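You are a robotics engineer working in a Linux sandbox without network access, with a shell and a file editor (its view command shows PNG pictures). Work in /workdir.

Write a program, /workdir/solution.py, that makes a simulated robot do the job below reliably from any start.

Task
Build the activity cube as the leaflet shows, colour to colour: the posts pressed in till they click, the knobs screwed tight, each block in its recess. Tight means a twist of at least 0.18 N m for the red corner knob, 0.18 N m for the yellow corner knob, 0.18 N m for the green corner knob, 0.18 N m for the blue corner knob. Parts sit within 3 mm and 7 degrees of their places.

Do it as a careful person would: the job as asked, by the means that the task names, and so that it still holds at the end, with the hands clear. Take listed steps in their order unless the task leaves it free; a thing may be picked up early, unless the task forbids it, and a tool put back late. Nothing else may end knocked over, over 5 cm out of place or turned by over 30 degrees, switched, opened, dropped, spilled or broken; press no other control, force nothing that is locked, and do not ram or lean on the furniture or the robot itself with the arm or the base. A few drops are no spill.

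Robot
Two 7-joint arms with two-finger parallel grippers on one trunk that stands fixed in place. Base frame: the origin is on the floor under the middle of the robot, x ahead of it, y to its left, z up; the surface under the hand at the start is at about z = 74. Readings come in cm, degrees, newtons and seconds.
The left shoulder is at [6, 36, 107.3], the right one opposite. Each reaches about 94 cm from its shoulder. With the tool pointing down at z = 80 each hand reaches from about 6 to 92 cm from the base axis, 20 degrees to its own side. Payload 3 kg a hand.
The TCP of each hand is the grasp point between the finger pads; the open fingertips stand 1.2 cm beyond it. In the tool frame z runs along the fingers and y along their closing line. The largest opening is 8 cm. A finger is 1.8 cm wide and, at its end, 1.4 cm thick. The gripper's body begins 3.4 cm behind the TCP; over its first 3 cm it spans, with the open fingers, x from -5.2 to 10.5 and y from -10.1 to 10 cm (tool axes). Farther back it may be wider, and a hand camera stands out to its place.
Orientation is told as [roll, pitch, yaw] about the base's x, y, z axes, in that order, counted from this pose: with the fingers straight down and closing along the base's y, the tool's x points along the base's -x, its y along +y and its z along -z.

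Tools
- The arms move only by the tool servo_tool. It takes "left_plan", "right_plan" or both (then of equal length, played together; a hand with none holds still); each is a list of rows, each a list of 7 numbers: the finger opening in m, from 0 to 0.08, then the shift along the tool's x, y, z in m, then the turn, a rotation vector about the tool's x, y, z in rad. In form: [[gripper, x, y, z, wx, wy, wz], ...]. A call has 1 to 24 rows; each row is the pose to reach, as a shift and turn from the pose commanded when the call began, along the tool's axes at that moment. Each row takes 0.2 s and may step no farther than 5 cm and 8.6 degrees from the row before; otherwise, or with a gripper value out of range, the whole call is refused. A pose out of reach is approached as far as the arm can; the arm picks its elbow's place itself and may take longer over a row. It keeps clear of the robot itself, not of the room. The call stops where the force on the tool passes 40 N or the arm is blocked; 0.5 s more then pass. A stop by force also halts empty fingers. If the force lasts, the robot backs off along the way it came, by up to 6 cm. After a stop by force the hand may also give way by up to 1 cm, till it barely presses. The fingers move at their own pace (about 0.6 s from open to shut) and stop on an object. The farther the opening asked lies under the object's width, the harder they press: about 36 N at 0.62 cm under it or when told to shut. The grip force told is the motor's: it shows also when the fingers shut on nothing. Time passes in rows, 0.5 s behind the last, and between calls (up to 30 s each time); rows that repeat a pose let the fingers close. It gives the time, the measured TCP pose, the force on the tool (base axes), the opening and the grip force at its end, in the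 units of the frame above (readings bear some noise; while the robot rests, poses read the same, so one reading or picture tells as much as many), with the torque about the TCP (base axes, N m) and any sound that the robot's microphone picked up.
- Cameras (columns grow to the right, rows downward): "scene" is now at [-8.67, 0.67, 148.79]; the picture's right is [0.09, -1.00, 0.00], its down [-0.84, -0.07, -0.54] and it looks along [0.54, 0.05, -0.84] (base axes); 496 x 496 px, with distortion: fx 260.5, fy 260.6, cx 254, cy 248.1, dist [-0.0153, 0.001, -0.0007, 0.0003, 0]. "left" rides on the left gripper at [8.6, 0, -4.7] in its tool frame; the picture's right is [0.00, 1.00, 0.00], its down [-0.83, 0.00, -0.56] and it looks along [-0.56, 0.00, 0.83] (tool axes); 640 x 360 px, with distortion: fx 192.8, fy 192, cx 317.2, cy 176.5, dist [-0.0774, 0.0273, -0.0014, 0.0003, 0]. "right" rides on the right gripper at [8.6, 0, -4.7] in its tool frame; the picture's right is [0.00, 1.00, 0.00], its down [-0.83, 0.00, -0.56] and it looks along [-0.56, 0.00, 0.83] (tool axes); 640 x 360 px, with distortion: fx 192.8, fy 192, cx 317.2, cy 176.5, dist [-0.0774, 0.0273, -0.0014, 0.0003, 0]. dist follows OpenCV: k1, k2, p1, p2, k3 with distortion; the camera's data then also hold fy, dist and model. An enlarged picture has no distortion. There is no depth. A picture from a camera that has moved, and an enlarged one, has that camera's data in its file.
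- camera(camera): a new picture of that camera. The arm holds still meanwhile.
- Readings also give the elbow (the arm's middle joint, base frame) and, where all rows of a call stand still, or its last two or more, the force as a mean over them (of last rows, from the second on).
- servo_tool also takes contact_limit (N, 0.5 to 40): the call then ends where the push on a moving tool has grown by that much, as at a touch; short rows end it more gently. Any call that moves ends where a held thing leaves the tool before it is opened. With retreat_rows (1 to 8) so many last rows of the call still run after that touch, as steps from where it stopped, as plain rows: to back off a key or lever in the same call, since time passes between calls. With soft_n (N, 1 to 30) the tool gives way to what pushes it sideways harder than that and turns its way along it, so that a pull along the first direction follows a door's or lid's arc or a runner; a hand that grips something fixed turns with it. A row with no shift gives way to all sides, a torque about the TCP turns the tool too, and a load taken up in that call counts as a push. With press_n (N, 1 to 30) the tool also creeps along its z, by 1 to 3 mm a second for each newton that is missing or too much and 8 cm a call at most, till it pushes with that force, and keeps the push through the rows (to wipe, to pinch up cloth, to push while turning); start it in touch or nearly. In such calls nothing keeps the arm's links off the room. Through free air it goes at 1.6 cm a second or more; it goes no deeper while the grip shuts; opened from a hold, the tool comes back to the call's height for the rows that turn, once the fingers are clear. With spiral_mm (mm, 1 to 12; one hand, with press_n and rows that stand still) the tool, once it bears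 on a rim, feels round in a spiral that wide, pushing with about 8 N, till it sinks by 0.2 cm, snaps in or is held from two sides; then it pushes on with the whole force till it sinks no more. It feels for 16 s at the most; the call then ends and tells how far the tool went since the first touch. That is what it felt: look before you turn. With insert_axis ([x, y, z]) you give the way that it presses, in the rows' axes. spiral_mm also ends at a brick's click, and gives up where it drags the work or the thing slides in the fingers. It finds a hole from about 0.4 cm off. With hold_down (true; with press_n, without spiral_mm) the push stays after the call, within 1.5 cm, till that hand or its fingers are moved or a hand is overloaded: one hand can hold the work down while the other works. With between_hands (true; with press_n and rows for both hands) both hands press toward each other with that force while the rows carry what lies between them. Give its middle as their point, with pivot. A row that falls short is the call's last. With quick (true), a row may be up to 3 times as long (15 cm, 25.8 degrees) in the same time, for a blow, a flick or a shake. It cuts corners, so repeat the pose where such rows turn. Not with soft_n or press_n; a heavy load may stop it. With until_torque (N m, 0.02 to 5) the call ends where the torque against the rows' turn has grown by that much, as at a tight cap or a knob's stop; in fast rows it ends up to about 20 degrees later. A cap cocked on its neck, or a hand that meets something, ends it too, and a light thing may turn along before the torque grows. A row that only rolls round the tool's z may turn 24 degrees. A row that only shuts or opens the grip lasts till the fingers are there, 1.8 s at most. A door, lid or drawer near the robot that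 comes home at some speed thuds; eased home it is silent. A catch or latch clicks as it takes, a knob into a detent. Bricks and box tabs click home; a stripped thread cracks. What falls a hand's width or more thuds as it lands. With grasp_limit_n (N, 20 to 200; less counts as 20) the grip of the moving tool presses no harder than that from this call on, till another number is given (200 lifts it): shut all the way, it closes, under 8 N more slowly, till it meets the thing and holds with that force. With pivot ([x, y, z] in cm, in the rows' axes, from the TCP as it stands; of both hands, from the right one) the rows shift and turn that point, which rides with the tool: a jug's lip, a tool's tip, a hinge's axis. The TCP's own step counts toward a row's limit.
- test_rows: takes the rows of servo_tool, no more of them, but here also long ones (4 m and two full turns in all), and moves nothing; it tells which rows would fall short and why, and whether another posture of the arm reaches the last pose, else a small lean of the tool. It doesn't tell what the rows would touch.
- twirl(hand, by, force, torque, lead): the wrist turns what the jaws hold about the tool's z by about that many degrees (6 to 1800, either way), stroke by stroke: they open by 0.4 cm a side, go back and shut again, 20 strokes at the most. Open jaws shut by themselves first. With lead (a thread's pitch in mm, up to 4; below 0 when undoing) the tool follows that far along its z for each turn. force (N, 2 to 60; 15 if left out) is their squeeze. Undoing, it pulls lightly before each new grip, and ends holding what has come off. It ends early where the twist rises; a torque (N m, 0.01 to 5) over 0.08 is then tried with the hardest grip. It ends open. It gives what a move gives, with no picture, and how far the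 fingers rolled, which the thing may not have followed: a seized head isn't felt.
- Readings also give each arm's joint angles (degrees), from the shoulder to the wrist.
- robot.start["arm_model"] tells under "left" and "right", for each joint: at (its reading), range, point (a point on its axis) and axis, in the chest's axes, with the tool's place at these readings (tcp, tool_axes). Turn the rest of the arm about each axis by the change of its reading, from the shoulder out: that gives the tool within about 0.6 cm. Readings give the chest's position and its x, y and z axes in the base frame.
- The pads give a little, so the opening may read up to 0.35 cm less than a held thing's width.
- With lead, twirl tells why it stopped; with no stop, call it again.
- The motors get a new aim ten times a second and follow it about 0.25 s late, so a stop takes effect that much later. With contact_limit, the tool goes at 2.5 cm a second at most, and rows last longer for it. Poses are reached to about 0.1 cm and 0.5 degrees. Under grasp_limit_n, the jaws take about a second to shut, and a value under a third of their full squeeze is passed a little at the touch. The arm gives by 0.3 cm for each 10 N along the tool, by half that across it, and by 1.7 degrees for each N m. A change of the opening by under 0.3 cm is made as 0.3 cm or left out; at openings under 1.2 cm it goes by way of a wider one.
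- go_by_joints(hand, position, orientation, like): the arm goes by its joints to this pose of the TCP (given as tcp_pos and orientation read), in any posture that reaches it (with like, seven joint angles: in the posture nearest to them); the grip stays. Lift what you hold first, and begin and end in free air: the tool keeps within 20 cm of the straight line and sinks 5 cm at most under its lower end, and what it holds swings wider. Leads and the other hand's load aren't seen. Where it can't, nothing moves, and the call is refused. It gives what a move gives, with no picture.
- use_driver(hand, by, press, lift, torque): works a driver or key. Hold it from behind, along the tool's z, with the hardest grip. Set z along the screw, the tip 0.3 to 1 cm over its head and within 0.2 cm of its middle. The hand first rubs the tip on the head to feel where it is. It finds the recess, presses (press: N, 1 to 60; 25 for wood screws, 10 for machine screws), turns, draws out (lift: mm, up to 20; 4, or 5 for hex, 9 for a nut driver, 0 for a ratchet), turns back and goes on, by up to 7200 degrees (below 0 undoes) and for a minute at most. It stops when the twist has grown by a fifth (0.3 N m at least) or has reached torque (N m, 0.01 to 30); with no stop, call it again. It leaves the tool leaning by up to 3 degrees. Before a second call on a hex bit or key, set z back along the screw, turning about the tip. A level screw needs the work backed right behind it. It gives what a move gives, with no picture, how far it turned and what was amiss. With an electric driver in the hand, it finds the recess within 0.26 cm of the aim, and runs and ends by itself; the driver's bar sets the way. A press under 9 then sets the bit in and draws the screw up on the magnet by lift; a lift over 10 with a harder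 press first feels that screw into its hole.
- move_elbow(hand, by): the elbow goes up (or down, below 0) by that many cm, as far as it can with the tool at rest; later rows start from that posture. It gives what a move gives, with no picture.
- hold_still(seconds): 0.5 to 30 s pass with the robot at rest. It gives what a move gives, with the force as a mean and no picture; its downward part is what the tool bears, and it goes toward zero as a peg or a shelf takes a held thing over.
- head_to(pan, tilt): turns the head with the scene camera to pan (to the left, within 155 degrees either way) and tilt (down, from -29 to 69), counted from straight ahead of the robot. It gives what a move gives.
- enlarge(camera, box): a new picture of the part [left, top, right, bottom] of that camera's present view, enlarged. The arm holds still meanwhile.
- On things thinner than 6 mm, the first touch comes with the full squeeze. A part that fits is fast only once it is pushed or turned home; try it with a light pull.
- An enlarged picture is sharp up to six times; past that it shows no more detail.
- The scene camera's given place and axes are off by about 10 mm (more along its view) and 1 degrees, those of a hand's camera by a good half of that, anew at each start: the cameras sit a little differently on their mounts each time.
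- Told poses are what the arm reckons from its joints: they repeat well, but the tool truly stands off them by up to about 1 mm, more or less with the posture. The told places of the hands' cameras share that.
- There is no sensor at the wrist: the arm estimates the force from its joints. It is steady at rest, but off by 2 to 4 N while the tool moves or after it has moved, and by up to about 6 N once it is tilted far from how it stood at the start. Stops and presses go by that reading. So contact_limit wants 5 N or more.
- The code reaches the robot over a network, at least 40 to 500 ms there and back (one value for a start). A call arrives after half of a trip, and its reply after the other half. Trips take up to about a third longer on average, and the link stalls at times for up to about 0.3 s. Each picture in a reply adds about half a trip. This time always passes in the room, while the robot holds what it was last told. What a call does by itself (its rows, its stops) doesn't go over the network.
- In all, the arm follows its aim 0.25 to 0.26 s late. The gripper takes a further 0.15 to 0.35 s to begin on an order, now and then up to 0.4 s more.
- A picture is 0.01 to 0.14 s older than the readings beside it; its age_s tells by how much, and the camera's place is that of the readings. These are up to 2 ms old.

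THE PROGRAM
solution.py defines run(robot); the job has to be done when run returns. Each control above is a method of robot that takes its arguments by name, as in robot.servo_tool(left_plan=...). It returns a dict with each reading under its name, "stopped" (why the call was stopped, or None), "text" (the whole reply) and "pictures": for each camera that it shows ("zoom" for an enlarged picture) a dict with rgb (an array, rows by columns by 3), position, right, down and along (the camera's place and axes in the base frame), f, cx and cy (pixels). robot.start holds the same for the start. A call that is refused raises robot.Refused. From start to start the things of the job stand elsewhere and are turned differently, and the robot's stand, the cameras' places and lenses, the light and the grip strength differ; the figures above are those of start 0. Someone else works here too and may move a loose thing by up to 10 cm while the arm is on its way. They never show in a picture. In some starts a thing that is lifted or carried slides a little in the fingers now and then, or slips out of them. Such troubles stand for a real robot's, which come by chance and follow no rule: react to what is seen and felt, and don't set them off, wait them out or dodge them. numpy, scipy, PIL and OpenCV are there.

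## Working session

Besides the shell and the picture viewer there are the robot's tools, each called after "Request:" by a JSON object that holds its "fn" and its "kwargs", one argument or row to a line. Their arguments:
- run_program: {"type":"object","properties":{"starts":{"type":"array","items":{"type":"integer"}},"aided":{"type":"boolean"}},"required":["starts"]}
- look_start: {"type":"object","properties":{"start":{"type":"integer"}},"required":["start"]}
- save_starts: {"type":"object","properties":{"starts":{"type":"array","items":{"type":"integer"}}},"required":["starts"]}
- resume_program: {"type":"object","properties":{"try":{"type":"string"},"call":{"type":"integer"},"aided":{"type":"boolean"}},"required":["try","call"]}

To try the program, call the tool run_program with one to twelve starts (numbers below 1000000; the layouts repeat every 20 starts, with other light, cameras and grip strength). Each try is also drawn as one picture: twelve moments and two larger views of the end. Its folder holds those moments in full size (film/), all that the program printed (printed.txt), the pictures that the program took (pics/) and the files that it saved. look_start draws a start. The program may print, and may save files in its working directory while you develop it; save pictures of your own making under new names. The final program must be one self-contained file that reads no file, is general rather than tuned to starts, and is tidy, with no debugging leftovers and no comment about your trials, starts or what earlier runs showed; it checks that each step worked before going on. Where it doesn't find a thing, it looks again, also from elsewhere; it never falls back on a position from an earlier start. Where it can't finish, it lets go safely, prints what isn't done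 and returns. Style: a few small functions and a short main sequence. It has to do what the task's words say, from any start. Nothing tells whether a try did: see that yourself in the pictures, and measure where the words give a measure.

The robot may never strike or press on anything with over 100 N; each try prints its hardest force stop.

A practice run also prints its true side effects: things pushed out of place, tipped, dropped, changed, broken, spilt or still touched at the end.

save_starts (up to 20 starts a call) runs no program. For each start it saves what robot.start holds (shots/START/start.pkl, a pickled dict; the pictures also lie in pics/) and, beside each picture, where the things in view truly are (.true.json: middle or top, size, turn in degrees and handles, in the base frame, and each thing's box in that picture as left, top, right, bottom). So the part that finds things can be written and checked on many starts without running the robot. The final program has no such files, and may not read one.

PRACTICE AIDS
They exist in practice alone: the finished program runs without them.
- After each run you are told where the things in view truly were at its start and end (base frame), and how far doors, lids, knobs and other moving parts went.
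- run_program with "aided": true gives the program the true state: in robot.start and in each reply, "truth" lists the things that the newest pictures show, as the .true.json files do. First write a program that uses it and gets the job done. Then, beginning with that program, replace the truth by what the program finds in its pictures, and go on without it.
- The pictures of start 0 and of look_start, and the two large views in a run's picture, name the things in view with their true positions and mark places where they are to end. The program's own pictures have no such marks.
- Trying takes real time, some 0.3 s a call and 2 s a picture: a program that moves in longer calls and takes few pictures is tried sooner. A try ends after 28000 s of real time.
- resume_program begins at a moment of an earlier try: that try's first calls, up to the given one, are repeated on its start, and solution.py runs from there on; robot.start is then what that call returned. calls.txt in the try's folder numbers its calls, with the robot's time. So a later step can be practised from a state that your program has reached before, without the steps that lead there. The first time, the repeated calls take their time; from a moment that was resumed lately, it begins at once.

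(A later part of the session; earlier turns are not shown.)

```bash
cd /workdir && sed -n 1,480p cube.py
```

```text
"""Builds the activity cube: posts, panels, lid, knobs and blocks, in the leaflet's order.

Every part is a few coloured convex bodies. It is found roughly by the head camera, then exactly by laying its
outline on the pictures of the hand that takes it. Lengths are in cm, angles in degrees, poses are 4 x 4.
"""
from contextlib import suppress
from itertools import product

import cv2
import numpy as np
from numpy.linalg import inv, norm
from scipy.ndimage import gaussian_filter1d
from scipy.optimize import least_squares
from scipy.spatial import ConvexHull
from scipy.spatial.transform import Rotation


class Setback(Exception):
    """A step did not work; it may be tried again."""


class Slip(Setback):
    """The held part has left the fingers."""


def require(condition, trouble):
    if not condition:
        raise Setback(trouble)


# ---------------------------------------------------------------- poses

def frame(x=0.0, y=0.0, z=0.0, yaw=0.0, pitch=0.0, roll=0.0):
    pose = np.eye(4)
    pose[:3, :3] = Rotation.from_euler("xyz", [roll, pitch, yaw], degrees=True).as_matrix()
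    pose[:3, 3] = x, y, z
    return pose


def tool(*place, **named):
    """A tool pose; without turns the fingers point down and close along y."""
    return frame(*place, **named) @ np.diag([-1.0, 1.0, -1.0, 1.0])


def nudge(step):
    """The pose of a shift and a rotation vector."""
    pose = frame(*step[:3])
    pose[:3, :3] = Rotation.from_rotvec(step[3:6], degrees=True).as_matrix()
    return pose


def step_of(pose):
    return np.r_[pose[:3, 3], Rotation.from_matrix(pose[:3, :3]).as_rotvec(degrees=True)]


def carry(pose, points):
    return np.asarray(points, float) @ pose[:3, :3].T + pose[:3, 3]


def yaw_of(pose):
    return np.degrees(np.arctan2(-pose[0, 1], pose[1, 1]))


def wrap(angle, period=360.0):
    return (angle + period / 2) % period - period / 2


# ---------------------------------------------------------------- shapes: lists of (colour, convex body)

TABLE, TRAY, RIM = 74.0, 74.4, 75.2
CORNERS = {"blue": (1, 1), "green": (1, -1), "yellow": (-1, -1), "red": (-1, 1)}
WOOD = np.array([1.165, 1, 0.815])      # its red, green and blue in a light in which the trays are grey
# For each colour: its hue, how far the hue may stray, and the saturations at which it begins and is full.
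COLOURS = {"red": (0, 15, .1, 1), "orange": (25, 11, .35, .9), "wood": (31, 12, 0, .75), "yellow": (47, 10, .15, 1),
           "green": (122, 24, 0, .9), "teal": (186, 17, .1, 1), "blue": (222, 15, .15, 1), "purple": (261, 18, .1, .9),
           "pink": (328, 22, 0, .8)}


def ring(sides, radius, z, turn=0.0, at=(0.0, 0.0)):
    angle = np.radians(turn + np.arange(sides) * 360 / sides)
    return np.c_[at[0] + radius * np.cos(angle), at[1] + radius * np.sin(angle), np.full(sides, z)]


def prism(sides, levels, turn=0.0):
    return np.vstack([ring(sides, radius, z, turn) for z, radius in levels])


def box(xs, ys, zs):
    return np.array([[x, y, z] for x in xs for y in ys for z in zs], float)


def plate(height, spacing, radius):
    """The base or the lid: a wooden slab with a coloured disc near each corner."""
    slab = np.vstack([ring(16, 1.2, z, at=7.6 * np.array(s)) for s in CORNERS.values() for z in (0, height)])
    return [(c, ring(32, radius, height, at=spacing * np.array(s))) for c, s in CORNERS.items()] + [("wood", slab)]


def moved(shape, pose):
    return [(colour, carry(pose, body)) for colour, body in shape]


def bodies(shape, pose):
    return [carry(pose, body) for _, body in shape]


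def flat(body):
    return np.linalg.matrix_rank(body - body[0], 1e-6) < 3


def blocked(eye, points, body):
    """Which points lie in or behind the convex body, seen from the eye."""
    if flat(body):
        return np.zeros(len(points), bool)
    planes = ConvexHull(body).equations
    start = planes[:, :3] @ eye + planes[:, 3] + 0.03
    rate = (points - eye) @ planes[:, :3].T
    cut = -start / np.where(np.abs(rate) < 1e-9, 1e-9, rate)
    return np.where(rate < 0, cut, 0).max(1) < np.where(rate >= 0, cut, 1).min(1).clip(None, 1)


# ---------------------------------------------------------------- seeing

def camera_pose(picture):
    pose = frame(*picture["position"])
    axes = np.array([picture["right"], picture["down"], picture["along"]]).T
    pose[:3, :3] = Rotation.from_matrix(axes).as_matrix()
    return pose


class View:
    """An enlarged picture, with its camera's pose corrected by `fix` and its colours by `gain`."""

    def __init__(self, picture, fix, gain=1):
        self.rgb = np.float32(picture["rgb"] * gain)
        self.glare = np.clip((np.float32(picture["rgb"].max(2)) - 235) / 20, 0, 1)
        self.told = camera_pose(picture)
        self.pose = self.told @ fix
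        self.f, self.centre = picture["f"], np.array([picture["cx"], picture["cy"]]) - 0.5
        self.hsv = cv2.cvtColor(cv2.GaussianBlur(self.rgb, (0, 0), 0.8) / 255, cv2.COLOR_RGB2HSV)
        self.tints = {}

    def project(self, points, pose=None):
        local = carry(inv(self.pose if pose is None else pose), points)
        depth = np.maximum(local[..., 2], 0.5)
        return self.centre + self.f * local[..., :2] / depth[..., None], depth

    def ground(self, pixels, z):
        rays = np.c_[(pixels - self.centre) / self.f, np.ones(len(pixels))] @ self.pose[:3, :3].T
        return self.pose[:3, 3] + rays * ((z - self.pose[2, 3]) / np.minimum(rays[:, 2:], -1e-3))

    def tint(self, colour):
        """How much each pixel is of this colour, 0 to 1."""
        if colour not in self.tints:
            (hue, saturation, value), (middle, spread, pale, full) = self.hsv.transpose(2, 0, 1), COLOURS[colour]
            if colour == "wood":
                saturation = np.minimum(saturation, 2.1 - 3 * saturation)
            near = np.exp(-0.5 * (wrap(hue - middle) / (spread + 8 * self.glare)) ** 4)
            strong = ((saturation - pale) / (full - pale)).clip(0)
            self.tints[colour] = np.float32(near * strong * (8 * value).clip(0, 1))
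        return self.tints[colour]

    def shows(self, pixels, margin=2):
        return np.all((pixels > margin) & (pixels < np.array(self.rgb.shape[1::-1]) - 1 - margin), axis=-1)


def sample(image, pixels):
    pixels = pixels.astype(np.float32)
    return cv2.remap(image, pixels[..., 0], pixels[..., 1], cv2.INTER_LINEAR, borderMode=cv2.BORDER_REPLICATE)


def hull_of(view, points):
    pixels = view.project(points)[0]
    return pixels, cv2.convexHull(pixels.astype(np.float32), returnPoints=False)[:, 0]


def covered(polygon, pixels):
    edges = np.roll(polygon, -1, 0) - polygon
    to = pixels[:, None] - polygon
    return np.all(edges[:, 0] * to[..., 1] - edges[:, 1] * to[..., 0] > 0, axis=1)


def facing(view, shape, pose):
    """The shape without the flat faces that are seen edge-on or hidden by its own colourless bodies."""
    eye = carry(inv(pose), view.pose[:3, 3])

    def shown(face):
        middle = face.mean(0)
        steep = abs(np.linalg.svd(face - middle)[2][2] @ (eye - middle)) > 0.12 * norm(eye - middle)
        return steep and not any(blocked(eye, middle[None], body)[0] for colour, body in shape if colour is None)

    return [(colour, body) for colour, body in shape if not flat(body) or shown(body)]


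def outline(view, shape, pose, hidden):
    """For each body: its colour, points on its visible outline, their outward directions, pixels and weights."""
    shape = facing(view, shape, pose)
    placed = bodies(shape, pose)
    hulls = [hull_of(view, body) for body in placed]
    for k, (colour, body) in enumerate(shape):
        if colour is None:
            continue
        pixels, order = hulls[k]
        points, normals, weights = [], [], []
        for a, b in zip(order, np.roll(order, -1)):
            edge = pixels[b] - pixels[a]
            length = norm(edge) + 1e-9
            count = int(np.clip(length / 4, 1, 60))
            points.append(body[a] + (np.arange(count)[:, None] + 0.5) / count * (body[b] - body[a]))
            normals.append(np.tile([edge[1] / length, -edge[0] / length], (count, 1)))
            weights += [min(1, 4 / count)] * count
        points, normals, weights = np.vstack(points), np.vstack(normals), np.array(weights)
        at, depth = view.project(carry(pose, points))
        keep = view.shows(at, 5) & (depth > 2)
        for other, (corners, around) in enumerate(hulls):
            if other != k and shape[other][0] == colour:
                keep &= ~covered(corners[around], at + 3 * normals) & ~covered(corners[around], at + 0.4 * normals)
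        for other in [b for b, (tone, _) in zip(placed, shape) if tone != colour] + list(hidden):
            if keep.any():
                keep[keep] = ~blocked(view.pose[:3, 3], carry(pose, points[keep]), other)
        if keep.any():
            yield colour, points[keep], normals[keep], at[keep], weights[keep]


def trace(view, shape, pose, reach, hidden=()):
    """Where the picture shows the outline, within `reach` cm: rows of model point, normal, pixel, found, weight."""
    marks = [np.zeros((0, 9))]
    for colour, points, normals, at, weights in outline(view, shape, pose, hidden):
        span = int(np.clip(reach * view.f / view.project(carry(pose, points))[1].mean(), 3, 80))
        steps = np.arange(-span - 4, span + 5)
        tint = sample(view.tint(colour), at[:, None] + steps[:, None] * normals[:, None])
        drop = -gaussian_filter1d(tint, 1.0, axis=1, order=1)[:, 4:-4]
        best = (drop * np.exp(-0.5 * (steps[4:-4] / span) ** 2)).argmax(1)
        rows = np.arange(len(best))
        inner, outer = tint[rows, best + 1], tint[rows, best + 7]
        found = (inner - outer > 0.12) & (outer < 0.65 * inner)
        at = at + (best - span)[:, None] * normals
        for _ in range(3):
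            strip = sample(view.rgb, at[:, None] + np.arange(-3, 4.1, 0.5)[:, None] * normals[:, None])
            inside, outside = strip[:, :2].mean(1), strip[:, -3:].mean(1) + 1
            own = inside - outside * ((inside * outside).sum(1) / (outside ** 2).sum(1))[:, None]
            share = np.einsum("nkc,nc->nk", strip[:, 1:12], own) / ((own ** 2).sum(1)[:, None] + 1)
            at = at + (0.5 * np.clip(share, 0, 1).sum(1) - 2.75)[:, None] * normals
        marks.append(np.c_[points, normals, at, found, weights])
    return np.vstack(marks)


def misfit(view, marks, pose, camera=None):
    """How far each mark lies off the model's outline, in cm."""
    pixels, depth = view.project(carry(pose, marks[:, :3]), camera)
    return ((pixels - marks[:, 5:7]) * marks[:, 3:5]).sum(1) * depth / view.f


def adjust(errors, weights, slack, scale):
    """Robust least squares; `slack` is how far each unknown may be expected to go, 0 for not at all."""
    slack = np.asarray(slack, float)
    free = slack > 0

    def spread(x):
        full = np.zeros(len(slack))
        full[free] = x * slack[free]
        return full

    def cost(x):
        e = errors(spread(x)) / scale
        return np.r_[np.sign(e) * np.sqrt(np.log1p(e * e) * weights * min(1, 60 / weights.sum())), x]

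    return spread(least_squares(cost, np.zeros(free.sum()), max_nfev=30).x)


STANDING, LEANING, TOPPLED = (1, 1, 0, 0, 0, 20), (1, 1, 0, 0, 3, 20), (1, 1, 1, 10, 10, 10)


def fit(view, shape, guess, slack=STANDING, hidden=(), reach=0.6):
    """The pose that lays the shape's outline on the view, or on a list of them, and the share of it that agrees."""
    pose, views = guess, view if isinstance(view, list) else [view]

    def errors(step):
        return np.concatenate([misfit(v, marks, guess @ nudge(step)) for v, marks in zip(views, good)]) + step[6]

    for span in (reach, reach / 2, 0.15, 0.1):
        traced = [trace(v, shape, pose, span, hidden) for v in views]
        good = [marks[marks[:, 7] > 0] for marks in traced]
        weights = np.vstack(good)[:, 8]
        if len(weights) < 12:
            return guess, 0.0
        step = adjust(errors, weights, (*slack, 0.02), span / 4)
        pose = guess @ nudge(step)
    close = 0.03 + views[0].project(pose[:3, 3])[1] / views[0].f
    return pose, float(weights[np.abs(errors(step)) < close].sum() / np.vstack(traced)[:, 8].sum())


def search(view, shape, guess, radius, turn):
    """Rough poses within `radius` and `turn` of the guess, with their scores, by correlation in a top view."""
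    points = np.vstack(bodies([b for b in shape if b[0]], guess))
    colours = {colour for colour, _ in shape} - {None, "wood"}
    extent = norm(points[:, :2] - guess[:2, 3], axis=1).max()
    cell, z = (0.2 if extent * radius < 50 else 0.4), points[:, 2].mean()
    count = int(turn / min(15, 50 / extent))
    poses = [frame(*guess[:3, 3], yaw) @ frame(*-guess[:3, 3]) @ guess
             for yaw in np.linspace(-turn, turn, 2 * count + 1)]
    shadows = [[(colour, view.ground(view.project(carry(pose, body))[0], z)[:, :2] - guess[:2, 3])
                for colour, body in facing(view, shape, pose) if colour in colours] for pose in poses]
    half = int(min(25, max([1] + [np.abs(corners).max() for shadow in shadows for _, corners in shadow])) / cell) + 6
    span = int(radius / cell)
    line = np.arange(-half - span, half + span + 1) * cell
    grid = np.stack([*np.meshgrid(line + guess[0, 3], line + guess[1, 3]), np.full((len(line),) * 2, z)], -1)
    pixels = view.project(grid)[0]
    tops = {c: np.float32(np.minimum(sample(view.tint(c), pixels), 0.6) * view.shows(pixels)) for c in colours}
    scores, areas = np.zeros((len(poses), 2 * span + 1, 2 * span + 1), np.float32), np.ones(len(poses))
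    for k, shadow in enumerate(shadows):
        for colour in dict(shadow):
            mask = np.zeros((2 * half + 1,) * 2, np.uint8)
            for tone, corners in shadow:
                if tone == colour:
                    cv2.fillConvexPoly(mask, cv2.convexHull(np.int32((corners / cell + half) * 8)), 1, shift=3)
            rim = cv2.dilate(mask, np.ones((3, 3)), iterations=round(0.8 / cell)) - mask
            template = np.float32(mask / max(1, mask.sum()) - rim / max(1, rim.sum()))
            scores[k] += cv2.matchTemplate(tops[colour], template, cv2.TM_CCORR) / len(tops)
            areas[k] += mask.sum()
    scores *= (areas / areas.max())[:, None, None] ** 0.75
    best = scores.max(0)
    for _ in range(3):
        row, column = np.unravel_index(best.argmax(), best.shape)
        shift = frame((column - span) * cell, (row - span) * cell)
        yield shift @ poses[scores[:, row, column].argmax()], best[row, column]
        cv2.circle(best, (int(column), int(row)), int(2 / cell), -1.0, -1)


def seek(view, shape, guess, radius, turn, slack=STANDING, hidden=()):
    """Search, then fit: the pose and the share of its outline that agrees."""
    best = guess, 0.0
    for rough, _ in search(view, shape, guess, radius, turn):
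        for yaw, reach in ((0, 0.6), (0, 1.4), (-0.6 * turn, 0.6), (0.6 * turn, 0.6)):
            if best[1] < 0.8:
                best = max(best, fit(view, shape, rough @ frame(yaw=yaw), slack, hidden, reach), key=lambda f: f[1])
    return best


def likeliest(cameras, shape, period, z, possible):
    """The best pose of the shape anywhere on the table, from one camera for each half of it; or None."""
    found = []
    for camera, side in zip(cameras, (1, -1)):
        view = camera.look([(None, box((26, 84), (0, 52 * side), (TABLE, TABLE + 10)))], frame(), 4)
        for x, y, _ in box((41, 69), (13 * side, 39 * side), (0,)):
            found += [(score, pose, camera) for pose, score in search(view, shape, frame(x, y, z), 15, period / 2)
                      if score > 0.04 and possible(view, pose)]
    best = 0.0, None
    for score, rough, camera in sorted(found, key=lambda f: -f[0])[:6]:
        if score > best[0]:
            view = camera.look(shape, rough, 4)
            rough, score = next(search(view, shape, rough, 2, min(15, period / 2)))
            pose, share = fit(view, shape, rough)
            if score > 0.06 and possible(view, pose) and score * share > best[0]:
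                best = score * share, pose
    return best[1]


def patches(view, colour, known):
    """The outlines of the patches of this colour that are no body of the known shape."""
    mask = np.uint8(view.tint(colour) > 0.22)
    for tone, body in known:
        if tone == colour:
            pixels, order = hull_of(view, (body[:, None] + box(*[(-0.3, 0.3)] * 3)).reshape(-1, 3))
            cv2.fillConvexPoly(mask, np.int32(pixels[order]), 0)
    mask = cv2.morphologyEx(mask, cv2.MORPH_OPEN, np.ones((5, 5)))
    return [points[:, 0] for points in cv2.findContours(mask, cv2.RETR_EXTERNAL, cv2.CHAIN_APPROX_NONE)[0]]


def tumbled(sightings, points, spot):
    """Rough poses, turned any way, in which these points cover the patch of each view; the best first."""
    around, middle = ring(16, 1, 0)[:, :2].T, frame(*points.mean(0))
    extents = [(view, (patch @ around).max(0)) for view, patch in sightings]
    points = carry(inv(middle), points)

    def errors(step):
        placed = carry(nudge(step), points)
        over = np.concatenate([((v.project(placed)[0] @ around).max(0) - seen) * 20 / v.f for v, seen in extents])
        return np.r_[np.where(over > 0, 0.3 * np.tanh(over), over), min(0, placed[:, 2].min() - TABLE)]

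    tries = [least_squares(errors, [*spot, *turn], x_scale=[1] * 3 + [20] * 3, loss="soft_l1", f_scale=0.2, max_nfev=30)
             for turn in Rotation.random(32, 0).as_rotvec(degrees=True)]
    distinct = {round(found.cost, 2): found.x for found in tries}
    return [nudge(distinct[cost]) @ inv(middle) for cost in sorted(distinct)]


def bare_spot(view, near):
    """The place close to this one where the view shows the most plain table all round."""
    line = np.arange(-18, 18.1, 0.25)
    grid = np.stack([*np.meshgrid(line + near[0], line + near[1]), np.full((len(line),) * 2, TABLE)], -1)
    pixels, away = view.project(grid)[0], norm(grid[..., :2] - near[:2], axis=2)
    top = np.log(cv2.GaussianBlur(sample(view.rgb, pixels), (0, 0), 1.5) + 10)
    top -= 0.8 * top.mean(2, keepdims=True)
    plain = view.shows(pixels) & (norm(top - np.median(top[away < 7], axis=0), axis=2) < 0.1)
    room = cv2.distanceTransform(np.pad(np.uint8(plain), 1), cv2.DIST_L2, 5)[1:-1, 1:-1] / 4
    return grid.reshape(-1, 3)[(np.minimum(room, 9) - 0.2 * away).argmax()]


def lift_between(sightings):
    """How much higher than assumed a thing stands, from its poses in two views."""
    (first, one), (second, other) = [(pose[:3, 3], pose[:3, 3] + (0, 0, 1.2) - view.pose[:3, 3])
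                                     for view, pose in sightings]
    parallax = one[:2] / one[2] - other[:2] / other[2]
    return parallax @ (second - first)[:2] / (parallax @ parallax)


# ---------------------------------------------------------------- the robot

SHOULDER = np.array([6, 36, 107.3])     # the left one
WRIST_BACK, WRIST_IN = 20.7, 8.8        # from the TCP to the wrist joint: along the fingers, and toward the shoulder
WRIST_FREE = -130, 40                   # angles of the last joint that leave it room both ways
FOLDED = 21.9                           # the wrist comes no nearer to the shoulder
REACH = 77.5                            # from a shoulder, with the fingers down and some room to spare
CLEAR = 90.0                            # over the top of everything but the leaflet
HIGH = 103.0                            # where the hand may turn any way with a part in it
JAWS = box((-.9, 0, .9), np.linspace(-1, 1, 15), (1.2, 0, -1.2, -2.4))     # y: in halves of their outer width
WRIST = np.vstack([box(np.linspace(-3.2, 3.2, 5), np.linspace(-10.1, 10.1, 15), (-3.4, -6.5, -9.5)),
                   box(np.linspace(-5.2, 10.5, 11), range(-4, 5, 2), (-3.4, -6.5, -9.5)),
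                   prism(16, [(-z, 5.5) for z in range(12, 28, 2)])])


class Eye:
    """What carries a camera. `told` is where the robot says that the camera is."""

    def __init__(self, robot, camera, lens):
        self.robot, self.camera, self.lens = robot, camera, lens
        self.fix, self.gain = np.eye(4), np.array([1, 1, 1.12])

    def look(self, shape, pose, margin=1.0):
        """An enlarged picture of the shape, with a margin round it."""
        local, lens = carry(inv(self.told @ self.fix), np.vstack(bodies(shape, pose))), self.lens
        rays = np.vstack([(local[:, :2] + d) / np.maximum(local[:, 2:], 2) for d in (-margin, margin)]).clip(-1.8, 1.8)
        square = (rays ** 2).sum(1, keepdims=True).clip(0, 2)
        bent = rays * (1 + lens["dist"][0] * square + lens["dist"][1] * square ** 2)
        size = np.array(lens["rgb"].shape[1::-1])
        pixels = (bent * lens["f"] + [lens["cx"], lens["cy"]]).clip(0, size)
        half = size * np.clip((np.ptp(pixels, axis=0) / size).max(), 1 / 6, 0.9) / 2
        middle = np.clip((pixels.min(0) + pixels.max(0)) / 2, half, size - half)
        window = np.r_[middle - half, middle + half].round().astype(int).tolist()
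        return View(self.robot.enlarge(camera=self.camera, box=window)["pictures"]["zoom"], self.fix, self.gain)

    def balance(self, view, base):
        """Sets the colours right by the bare wood of the base."""
        spots = view.project(carry(base, box(range(-2, 3), (-6, -2, 0, 2, 6), (2,))))[0]
        wood = np.median(sample(view.rgb, spots[None])[0], axis=0) / self.gain + 1
        self.gain = np.clip(WOOD * wood[1] / wood, (0.88, 1, 1.03), (1.07, 1, 1.25))


class Head(Eye):
    """The scene camera, which overlooks the table."""

    def __init__(self, robot):
        robot.head_to(pan=0, tilt=50)
        super().__init__(robot, "scene", robot.camera(camera="scene")["pictures"]["scene"])
        self.told = camera_pose(self.lens)

    def agree(self, seen, true):
        """Corrects the camera's pose by one thing whose pose is known better."""
        self.fix = inv(self.told) @ true @ inv(seen) @ self.told @ self.fix


class Arm(Eye):
    """One arm with its gripper and camera."""

    def __init__(self, robot, side):
        super().__init__(robot, side, robot.start["pictures"][side])
        self.side, self.sign, self.reply = side, 1 if side == "left" else -1, robot.start
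        self.easy_yaw, self.mount = -50 * self.sign, inv(self.pose) @ camera_pose(self.lens)
        self.opening, self.holding, self.parked, self.clicked = 8.0, None, False, False

    @property
    def told(self):
        return self.pose @ self.mount

    @property
    def pose(self):
        return tool(*self.reply[self.side + "_tcp_pos"], *self.reply[self.side + "_orientation"][::-1])

    @property
    def width(self):
        return self.reply[self.side + "_width"]
```

```bash
cd /workdir && sed -n 480,920p cube.py
```

```text
        return self.reply[self.side + "_width"]

    def call(self, name, **arguments):
        try:
            self.reply, self.parked = getattr(self.robot, name)(**arguments), False
        except self.robot.Refused as refusal:
            raise Setback(f"the robot refused a move: {refusal}") from None
        self.clicked |= "snap" in self.reply["text"]
        stopped = self.reply["stopped"] or ""
        if self.holding and ("left the tool" in stopped or self.width < self.holding - 0.45):
            self.holding = None
            raise Slip("it slipped out of the fingers")
        return stopped

    def rows(self, steps):
        return np.array([[self.opening / 100, *(s[:3] / 100), *np.radians(s[3:])] for s in steps]).tolist()

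    def play(self, steps, **options):
        return self.call("servo_tool", **{self.side + "_plan": self.rows(steps)}, **options)

    def leaned(self, pose):
        """The pose, leaned outward about the TCP where the arm could not fold tightly enough for it."""
        offset = pose[:3, 3] - SHOULDER * (1, self.sign, 1)
        hinge = np.array([-offset[1], offset[0], 0]) / norm(offset[:2])
        for lean in np.arange(0, 25, 0.5):
            turn = Rotation.from_rotvec(lean * hinge, degrees=True)
            along = turn.apply(pose[:3, 2])
            if norm(offset - WRIST_BACK * along + WRIST_IN * np.cross(hinge, along)) > FOLDED:
                break
        return nudge([*pose[:3, 3], *lean * hinge]) @ frame(*-pose[:3, 3]) @ pose

    def go(self, target, stride=4.0, rest=2, **options):
        """Straight to the pose. Only a move with a contact limit may end early; then it tells so."""
        target = self.leaned(target)
        for _ in range(8):
            step = step_of(inv(self.pose) @ target)
            count = int(max(1, np.ceil(norm(step[:3]) / stride), np.ceil(norm(step[3:]) / 8)))
            stopped = self.play([step * min(1, (k + 1) / count) for k in range(count + rest)][:24], **options)
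            require(not stopped or "contact_limit" in options, "the arm was stopped on its way: " + stopped)
            if stopped or count + rest <= 24:
                break
        require(stopped or norm(target[:3, 3] - self.pose[:3, 3]) < 3, "the place is out of reach")
        return bool(stopped)

    def reaches(self, poses):
        """Whether the arm could go through these poses from where it is."""
        steps = [step_of(inv(self.pose) @ pose) for pose in poses]
        reply = self.robot.test_rows(**{self.side + "_plan": self.rows(steps)})
        return self.side + " hand would fall short" not in reply

    def settle(self, target, tip):
        """Goes to the pose and corrects till the point `tip` of the tool is there."""
        self.go(target)
        for _ in range(3):
            off = carry(target, tip) - carry(self.pose, tip)
            if norm(off[:2]) < 0.04:
                return
            self.go(frame(*0.8 * off) @ self.pose)
        require(norm(off) < 0.3, "the place is out of reach")

    def lower(self, by, stride, limit):
        """Down till it touches something; tells whether it did."""
        return self.go(frame(z=-by) @ self.pose, stride, rest=1, contact_limit=limit)

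    def rise(self, height, slack=0.5):
        if self.pose[2, 3] < height - slack:
            self.go(frame(z=height - self.pose[2, 3]) @ self.pose, 1.5 if self.holding else 4, rest=0)

    def travel(self, target, height):
        """Up to the height, across, and cautiously down to the pose, turning the wrist the way it has room."""
        self.rise(height)
        if abs(wrap(yaw_of(self.pose) - self.easy_yaw) - wrap(yaw_of(target) - self.easy_yaw)) > 170:
            self.go(tool(*self.pose[:3, 3], self.easy_yaw), rest=0)
        if target[2, 3] > height - 0.5:
            self.go(target)
        else:
            self.go(frame(z=height - target[2, 3]) @ target, rest=0)
            require(not self.go(target, 1.0, contact_limit=15), "something is in the hand's way")

    def park(self):
        """Out of the head camera's way, and back to the upright posture that the arm drifts from as it works."""
        if not self.parked:
            place, wrist = [42, 45 * self.sign, 105], self.reply[self.side + "_joint angles"][-1]
            self.rise(100)
            if not WRIST_FREE[0] < wrist < WRIST_FREE[1]:
                self.go(self.pose @ frame(yaw=np.clip(wrist, *WRIST_FREE) - wrist), rest=0)
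            if self.reaches([tool(*place)]):
                self.go(tool(*place))
            with suppress(Setback):
                self.call("go_by_joints", hand=self.side, position=place, orientation=[0, 0, 0],
                          like=[14 * self.sign, -30, 0, 152, 0, 58, 14 * self.sign])
        self.parked = True

    def grip(self, opening, **options):
        self.opening, self.holding = opening, None
        return self.play([np.zeros(6)] * 4, **options)

    def take(self, width):
        self.grip(0)
        require(abs(self.width - width) < 0.3, "the fingers did not close on it")
        self.holding, self.clicked = width, False

    def drag(self, top, shift):
        """Sets the shut fingertips on the top of a thing and slides it under a light push; `shift` is in tool axes."""
        self.opening = 0
        self.travel(frame(z=2.2) @ top, self.pose[2, 3])
        self.grip(0)
        require(self.lower(2, 0.15, 5), "it is no longer where it was")
        self.play([np.r_[shift, 0, 0, 0] * share for share in np.linspace(0.1, 1, 12)], press_n=4)
        self.rise(top[2, 3] + 4)

    def insert(self, held, there, depth, play, spirals):
        """Lowers the held thing into its place; tells whether it went home.

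        If it meets the rim, it is pushed once for each of `spirals`, feeling round by that many mm."""
        def gap():
            return (inv(there) @ self.pose @ held)[2, 3]

        self.settle(there @ frame(z=depth + 0.4) @ inv(held), held[:3, 3])
        touched = self.lower(gap() + 1.3, 0.12, 8)
        for spiral in spirals:
            if gap() > play and not self.clicked:
                self.play([np.zeros(6)] * 5, press_n=8, **({"spiral_mm": spiral} if spiral else {}))
                if play < gap() < depth - 0.8:
                    self.lower(gap() + 1.3, 0.12, 8)
        aside = norm((inv(there) @ self.pose @ held)[:2, 3])
        return self.clicked or touched and -0.9 < gap() < play and aside < 0.55

    def twirl(self, by, lead, **options):
        """Turns what stands between the fingers; tells whether the twist stopped it, and how far it went."""
        width, self.holding = self.holding or self.opening - 1.5, None
        stopped = self.call("twirl", hand=self.side, by=by, lead=lead, **options)
        require(self.width > width - 0.5, "it fell off its thread")
        turned = abs(self.reply["fingers rolled"])
        self.grip(width + 1.5)
        return "twist" in stopped, turned

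    def fingers(self):
        """Room round both fingers, where no outline can be trusted."""
        inner = self.width / 2 - 0.1
        return [carry(self.pose, box((-1.05, 1.05), (s * inner, s * (inner + 1.8)), (-4, 1.35))) for s in (-1, 1)]

    def calibrate(self, shape, pose):
        """Finds how the camera really sits on the hand from views of a thing that lies still; returns its pose."""
        seen = []
        for x, y, height, yaw in ((-3, 0, 27, 0), (-1, 9, 17, 0), (-1, -8, 17, 0), (-1, 0, 17, 70), (-7, 0, 17, 0),
                                  (1, 2, 17, -90), (-8, 2, 25, -90), (0, 0, 22, -170), (0, 0, 22, -45)):
            self.go(tool(pose[0, 3] + x, pose[1, 3] + y * self.sign, TABLE + height, yaw * self.sign), rest=3)
            view = self.look(shape, pose, 1.5 if seen else 4)
            there, share = seek(view, shape, pose, 5, 10, (1, 1, 1, 2, 2, 5))
            require(share > 0.4, "the base is not where it was seen")
            pose = pose if seen else frame(*there[:2, 3], TABLE, yaw_of(there))
            marks = trace(view, shape, there, 0.12)
            seen.append((view, marks[marks[:, 7] > 0][::2]))

        def errors(step):
            return np.concatenate([misfit(v, m, pose @ nudge(step[6:]), v.told @ nudge(step[:6])) for v, m in seen])

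        weights = np.concatenate([marks[:, 8] for _, marks in seen])
        step = adjust(errors, weights, (3, 3, 3, 6, 6, 6, 3, 3, 0, 0, 0, 10), 0.05)
        require(np.percentile(np.abs(errors(step)), 85) < 0.1, "the views of the base disagree")
        self.fix = nudge(step[:6])
        self.balance(view, there)
        return pose @ nudge(step[6:])


# ---------------------------------------------------------------- the parts

class Part:
    """shape, grasp: in its own frame, foot at z = 0. seat: in the cube's frame. period: turn that changes nothing."""
    stand_off = (0, 0, 9)       # from the grasp to the first look at it
    last_look = 3.0             # height over the grasp of the last look
    pick_yaw = place_yaw = 0    # of the right hand, where nothing is in its way; the left one mirrors them
    drift, swivel = 0.04, 0.3   # how far it may sit shifted across the fingers, and turned about them
    pivot = 0                   # and how far it may have swung between them
    play = 0.4                  # it is in if it ends no higher over its seat than this
    spirals = (0, 3, 4)         # how it is helped over the rim of its seat
    tries = 3                   # how often it is offered to its seat before it is taken anew
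    loose = True                # it waits in no holder, so it may stand on the tray or beside it
    shortfalls = (0.3, 0.3)     # for each round of tries to take it: how far over the grasp the fingers may stop
    askew = 35                  # how far the closing jaws can turn it, once it has toppled
    spots = box((0,), (0,), (0.4, 1))   # where it may then be held: from the grasp, in the tool's axes
    tips = (0, -15, 15, -28, 28)        # and how far from upright it may be set down
    berth = []                  # the bodies that may stand round the place where it waits

    @property
    def waiting(self):
        """Its shape where it waits on the tray."""
        return getattr(self, "stand", self.shape)

    @property
    def colour(self):
        return self.shape[0][0]

    def turned(self, pose, yaw):
        """Its poses that look like this one; first those in which the hand holds it at about this yaw."""
        options = [pose @ frame(yaw=turn) for turn in np.arange(0, 360, max(self.period, 22.5))]
        return sorted(options, key=lambda option: abs(wrap(yaw_of(option @ self.grasp) - yaw)))

    def trim(self, change, bumped):
        """How far to correct its place along the tool's x, after it was seen to have moved by `change` in the hand."""
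        return 0

    def footing(self, views, pose, landing):
        """How much speaks for this end of the toppled part being its foot."""
        return pose[2, 2]

    def fasten(self, arm, there):
        pass

    def added_to(self, model, seat):
        """The cube's model with this part in it."""
        return model + moved(self.shape, seat)


class Post(Part):
    period, width, entry, play, loose = 90, 2.2, 1.2, 0.35, False
    last_look, drift, shortfalls = 5.0, 0, (0.3,)
    askew, spots, tips = 48, box((0,), (0,), (0.4, 1.6, 4, 6.5, 8)), (0, -90, 90)
    grasp = tool(z=9.1)

    def __init__(self, colour):
        self.name, self.seat = colour + " post", frame(*6.8 * np.array(CORNERS[colour]), 0.8)
        rib = np.vstack([box((.36, 1.1), (.36, 1.1), (0, 9.13)), box((.52, 1.1), (.52, 1.1), (9.63,))])
        core, foot = box((-.6, .6), (-.6, .6), (0, 9.63)), box((-1.1, 1.1), (-1.1, 1.1), (0, 1.2))
        self.shape = [(colour, body) for body in [rib * (i, j, 1) for i, j in CORNERS.values()] + [core, foot]]
        self.shape.append((None, prism(8, [(9.63, .5), (12.1, .5)])))
        self.stand = [(colour, np.maximum(body, (-9, -9, 2.1))) for colour, body in self.shape[:5]]
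        self.stand += [self.shape[-1], (None, box((-2, 2), (-2, 2), (0, 2.3)))]

    def footing(self, views, pose, landing):
        """How much the pictures differ from their surroundings where it would have its stud."""
        contrast = 0
        for view in views:
            line, depth = view.project(carry(pose, box((0,), (0,), np.linspace(10.3, 11.7, 8))))
            across = (line[-1] - line[0])[::-1] * (1, -1)
            across *= view.f / depth.mean() / (norm(across) + 1e-9)
            strip = sample(view.rgb, line[:, None] + np.array([-0.85, -0.3, 0, 0.3, 0.85])[:, None] * across)
            contrast += np.minimum(*[norm(strip[:, 1:4] - strip[:, [k]], axis=2).max(1) for k in (0, 4)]).mean()
        return contrast

    def fasten(self, arm, there):
        for _ in range(2):
            for push in (12, 17, 22, 26, 30, 30):
                if not arm.clicked:
                    arm.play([np.zeros(6)] * 5, press_n=push)
            if not arm.clicked:
                arm.lower(1.5, 0.07, 40)
            if arm.clicked:
                return
            arm.grip(self.width + 0.8)
            arm.take(self.width)
        raise Setback("it did not click")


class Panel(Part):
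    period, width, entry, play, loose = 180, 0.6, 8.5, 1.2, False
    drift, pivot, spirals, tries, shortfalls = 0.3, 4, (), 5, (0.3,)
    stand_off, pick_yaw, place_yaw = (0, -7, 8), 90, 45
    askew, spots, tips = 72, box((-4.7, -3.3, -1.6, 0, 1.6, 3.3, 4.7), (0,), (0.5, 1.9, 3.3, 4.7, 6.1)), (0, -90, 90)
    grasp = tool(z=7.5, yaw=90)
    berth = [box((6.2 * slot - 1.2, 6.2 * slot + 1.2), (2.6 * side, 4 * side), (0, 2.6))
             for slot in range(-3, 4) for side in (-1, 1)] + [box((-23, 23), (-19, 19), (0, 0.7))]

    def __init__(self, colour, x, y):
        self.name, self.seat = colour + " panel", frame(6.8 * x, 6.8 * y, 2.0, 90 * y)
        board = box((-.28, .28), (-6.1, 6.1), (0, 8.4))
        faces = [(colour, box((x,), (-6.07, 6.07), (0.03, 8.37))) for x in (-.28, .28)]
        rims = [("wood", board[side]) for side in (board[:, 2] > 0, board[:, 1] > 0, board[:, 1] < 0)]
        self.shape = faces + rims + [(None, board)]

    def trim(self, change, bumped):
        """Seen edge-on, a small shift is mostly the camera's error. An end that met a post has been swung up by it."""
        if bumped:
            return 0.1 * np.sign(change[4]) * (abs(change[4]) > 0.15)
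        return -np.clip(0.65 * (change[0] + self.grasp[2, 3] * np.radians(change[4])), -0.11, 0.11)

    def footing(self, views, pose, landing):
        return -norm(pose[:3, 3] - landing)

    def added_to(self, model, seat):
        return model + moved(self.shape[-1:], seat)


class Lid(Part):
    name, period, width, entry, swivel = "lid", 360, 2.35, 2.4, 3
    grasp, seat = tool(z=3.1), frame(z=10.5)
    shape = plate(1.42, 6.8, 1.745) + [(None, prism(12, [(1.4, 1.2), (4, 1.2)]))]

    def added_to(self, model, seat):
        return moved(self.shape, seat)


class Knob(Part):
    period, width, entry, play, spirals = 45, 2.6, 1.0, 0.95, (0,)
    pick_yaw = place_yaw = 90
    grasp, shortfalls = tool(z=1.4), (0.3, 0.95)        # the second round may stop on the tray's rim

    def __init__(self, colour):
        self.name, self.seat = colour + " knob", frame(*6.8 * np.array(CORNERS[colour]), 11.92)
        self.shape = [(colour, prism(8, [(0, 1.14), (.22, 1.357), (1.55, 1.357), (1.84, 1.18), (2, .7)], 22.5))]

    def footing(self, views, pose, landing):
        return fit(views, self.shape, pose, TOPPLED)[1] + 0.3 * pose[2, 2]

    def fasten(self, arm, there):
        """Starts it under a light push, and turns it down its six turns till a second try finds it tight too.

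        One that binds much sooner sits askew and is begun again."""
        arm.play([step_of(frame(yaw=max(0, turn))) for turn in range(-30, 140, 10)], press_n=7)
        rolled, stops, lead = 130, 0, 1.25
        for _ in range(10):
            torque, force = (0.3, 15) if rolled < 2600 else (0.25, 40) if rolled < 4200 else (0.2, 40)
            tight, turned = arm.twirl(1800, lead, torque=torque, force=force)
            rolled, lead = rolled + turned, 0.2
            if tight and rolled < 1500:
                rolled, lead = max(0, rolled - arm.twirl(-rolled, -1.25)[1]), 1.25
                continue
            arm.go(tool(*arm.pose[:2, 3], there[2, 3] + 1.5, yaw_of(arm.pose) + 45))
            stops += tight
            if tight and (stops > 1 or arm.twirl(60, lead, torque=0.2, force=40)[0]):
                return
        require(stops, "it did not get tight")


class Block(Part):
    entry, play = 0.8, 0.3

    def __init__(self, colour, sides, radius, x, y):
        self.name, self.seat, self.period = colour + " block", frame(x, y, 11.12), 360 / sides
        turn, inner = 45 * (sides == 4), radius * np.cos(np.pi / sides)
        bevel = radius * (1 - 0.1 / inner)
        self.shape = [(colour, prism(sides, [(0, bevel), (.1, radius), (2.9, radius), (3, bevel)], turn))]
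        if sides == 3:
            self.width, self.grasp = radius + inner, tool((radius - inner) / 2, 0, 2.6, 90)
        else:
            self.width, self.grasp = 2 * inner, tool(z=2.6)
        self.pick_yaw, self.place_yaw = 90, 90 * bool(y)


BASE = plate(2.0, 3.94, 1.11)
PARTS = ([Post(colour) for colour in CORNERS]
         + [Panel("pink", 0, 1), Panel("teal", 1, 0), Panel("purple", 0, -1), Panel("orange", -1, 0), Lid()]
         + [Knob(colour) for colour in CORNERS]
         + [Block("yellow", 6, 1.668, 0, 5), Block("green", 3, 2.086, 4.65, 0),
            Block("blue", 4, 1.904, 0, -5), Block("red", 32, 1.47, -5, 0)])


# ---------------------------------------------------------------- the work

class Bench:
    """The robot, and what it knows of the cube: its pose and what it looks like so far."""

    def __init__(self, robot):
        self.left, self.right = self.arms = Arm(robot, "left"), Arm(robot, "right")
        self.head = Head(robot)
        self.model, self.cube, self.home = BASE, None, None
        self.levels = dict.fromkeys(PARTS, TRAY)        # the height of what each part stands on

    def surveys(self, shape, period, z, possible):
        """Likely poses of the shape, each from new pictures: of the head camera, and of the hands' from the sides."""
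        for cameras in ([self.head] * 2, [self.head] * 2, self.arms, [self.head] * 2, self.arms):
            for arm in self.arms:
                arm.park()
            pose = likeliest(cameras, shape, period, z, possible)
            if pose is not None:
                yield pose

    def find_cube(self):
        pose = next(self.surveys(self.model, 360, TABLE, lambda *_: True), None)
        require(pose is not None, "the cube is not to be seen")
        self.cube = pose

    def on_table(self, spot):
        """Whether what seems to be there is neither on the floor nor a picture on the leaflet behind the cube."""
        x, y = spot[:2] - self.home
        return x > -25 and (x < 13 or abs(y) > 25)

    def in_the_open(self, view, pose):
        """Whether it is on the table, and no part of the cube."""
        top = np.vstack([body for _, body in self.model])[:, 2].max()
        cube = carry(self.cube, box((-8.8, 8.8), (-8.8, 8.8), (0, top)))
        return self.on_table(pose[:3, 3]) and not blocked(view.pose[:3, 3], carry(pose, [[0, 0, 1]]), cube)[0]

    def track(self, arm, hidden=()):
        """Measures the cube with this hand's camera; tells whether it was there."""
        view, hidden = arm.look(self.model, self.cube), arm.fingers() + list(hidden)
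        guess = frame(*self.cube[:2, 3], TABLE, yaw_of(self.cube))
        pose, share = fit(view, self.model, guess, (1, 1, 0.05, 0, 0, 5), hidden)
        if share < 0.6:
            pose, share = max((pose, share), seek(view, self.model, guess, 3, 10, hidden=hidden), key=lambda f: f[1])
        if share > 0.45:
            self.cube = pose
        return share > 0.45

    def sight_cube(self, arm):
        """Measures the cube from above with an empty hand, and looks for it first if it has been moved."""
        for _ in range(2):
            (self.left if arm is self.right else self.right).park()
            arm.opening = 8.0
            arm.travel(self.cube @ tool(z=CLEAR + 2.5 - TABLE), CLEAR + 2)
            if self.track(arm):
                return
            self.find_cube()
        raise Setback("the cube cannot be made out")

    def calibrate(self, arm):
        self.find_cube()
        self.head.balance(self.head.look(BASE, self.cube, 2), self.cube)
        seen, self.cube = self.cube, arm.calibrate(BASE, self.cube)
        self.head.agree(seen, self.cube)
        self.home = self.cube[:2, 3]

    def overreach(self):
        """How far the cube has to come nearer for both hands to reach all its corners."""
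        posts = carry(self.cube, box((-6.8, 6.8), (-6.8, 6.8), (0,)))
        return (posts[:, 0] - 6 - np.sqrt(REACH ** 2 - (posts[:, 1] + 36) ** 2)).max()

    def draw_near(self, arm):
        """Slides the bare base toward the robot, with two fingers behind its far edge."""
        for _ in range(4):
            self.sight_cube(arm)
            if self.overreach() < 0.5:
                return
            behind = frame(*self.cube[:3, 3], wrap(yaw_of(self.cube), 90)) @ tool(10.5, 0, 1.8)
            arm.travel(frame(z=3) @ behind, CLEAR - 5)
            require(not arm.lower(3, 0.5, 10), "something is in the way behind the base")
            pull = self.overreach() + 0.3
            arm.go(frame(-pull - 0.8) @ arm.pose, 0.4, contact_limit=20)
            arm.go(frame(1) @ arm.pose)
            self.cube = frame(-pull) @ self.cube
        raise Setback("the base stays out of reach")

    def ways_to(self, arm, part, pose):
        """The yaws in which the hand can take the part without meeting the cube, the handiest first."""
        def free(hand):
            x, y, z = np.abs(carry(inv(self.cube) @ hand, WRIST)).T
            return not part.loose or np.all((np.maximum(x, y) > 9.8) | (z > 15))

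        hands = [option @ part.grasp for option in part.turned(pose, -arm.sign * part.pick_yaw)]
        return [yaw_of(hand) for hand in hands if free(hand)]
```

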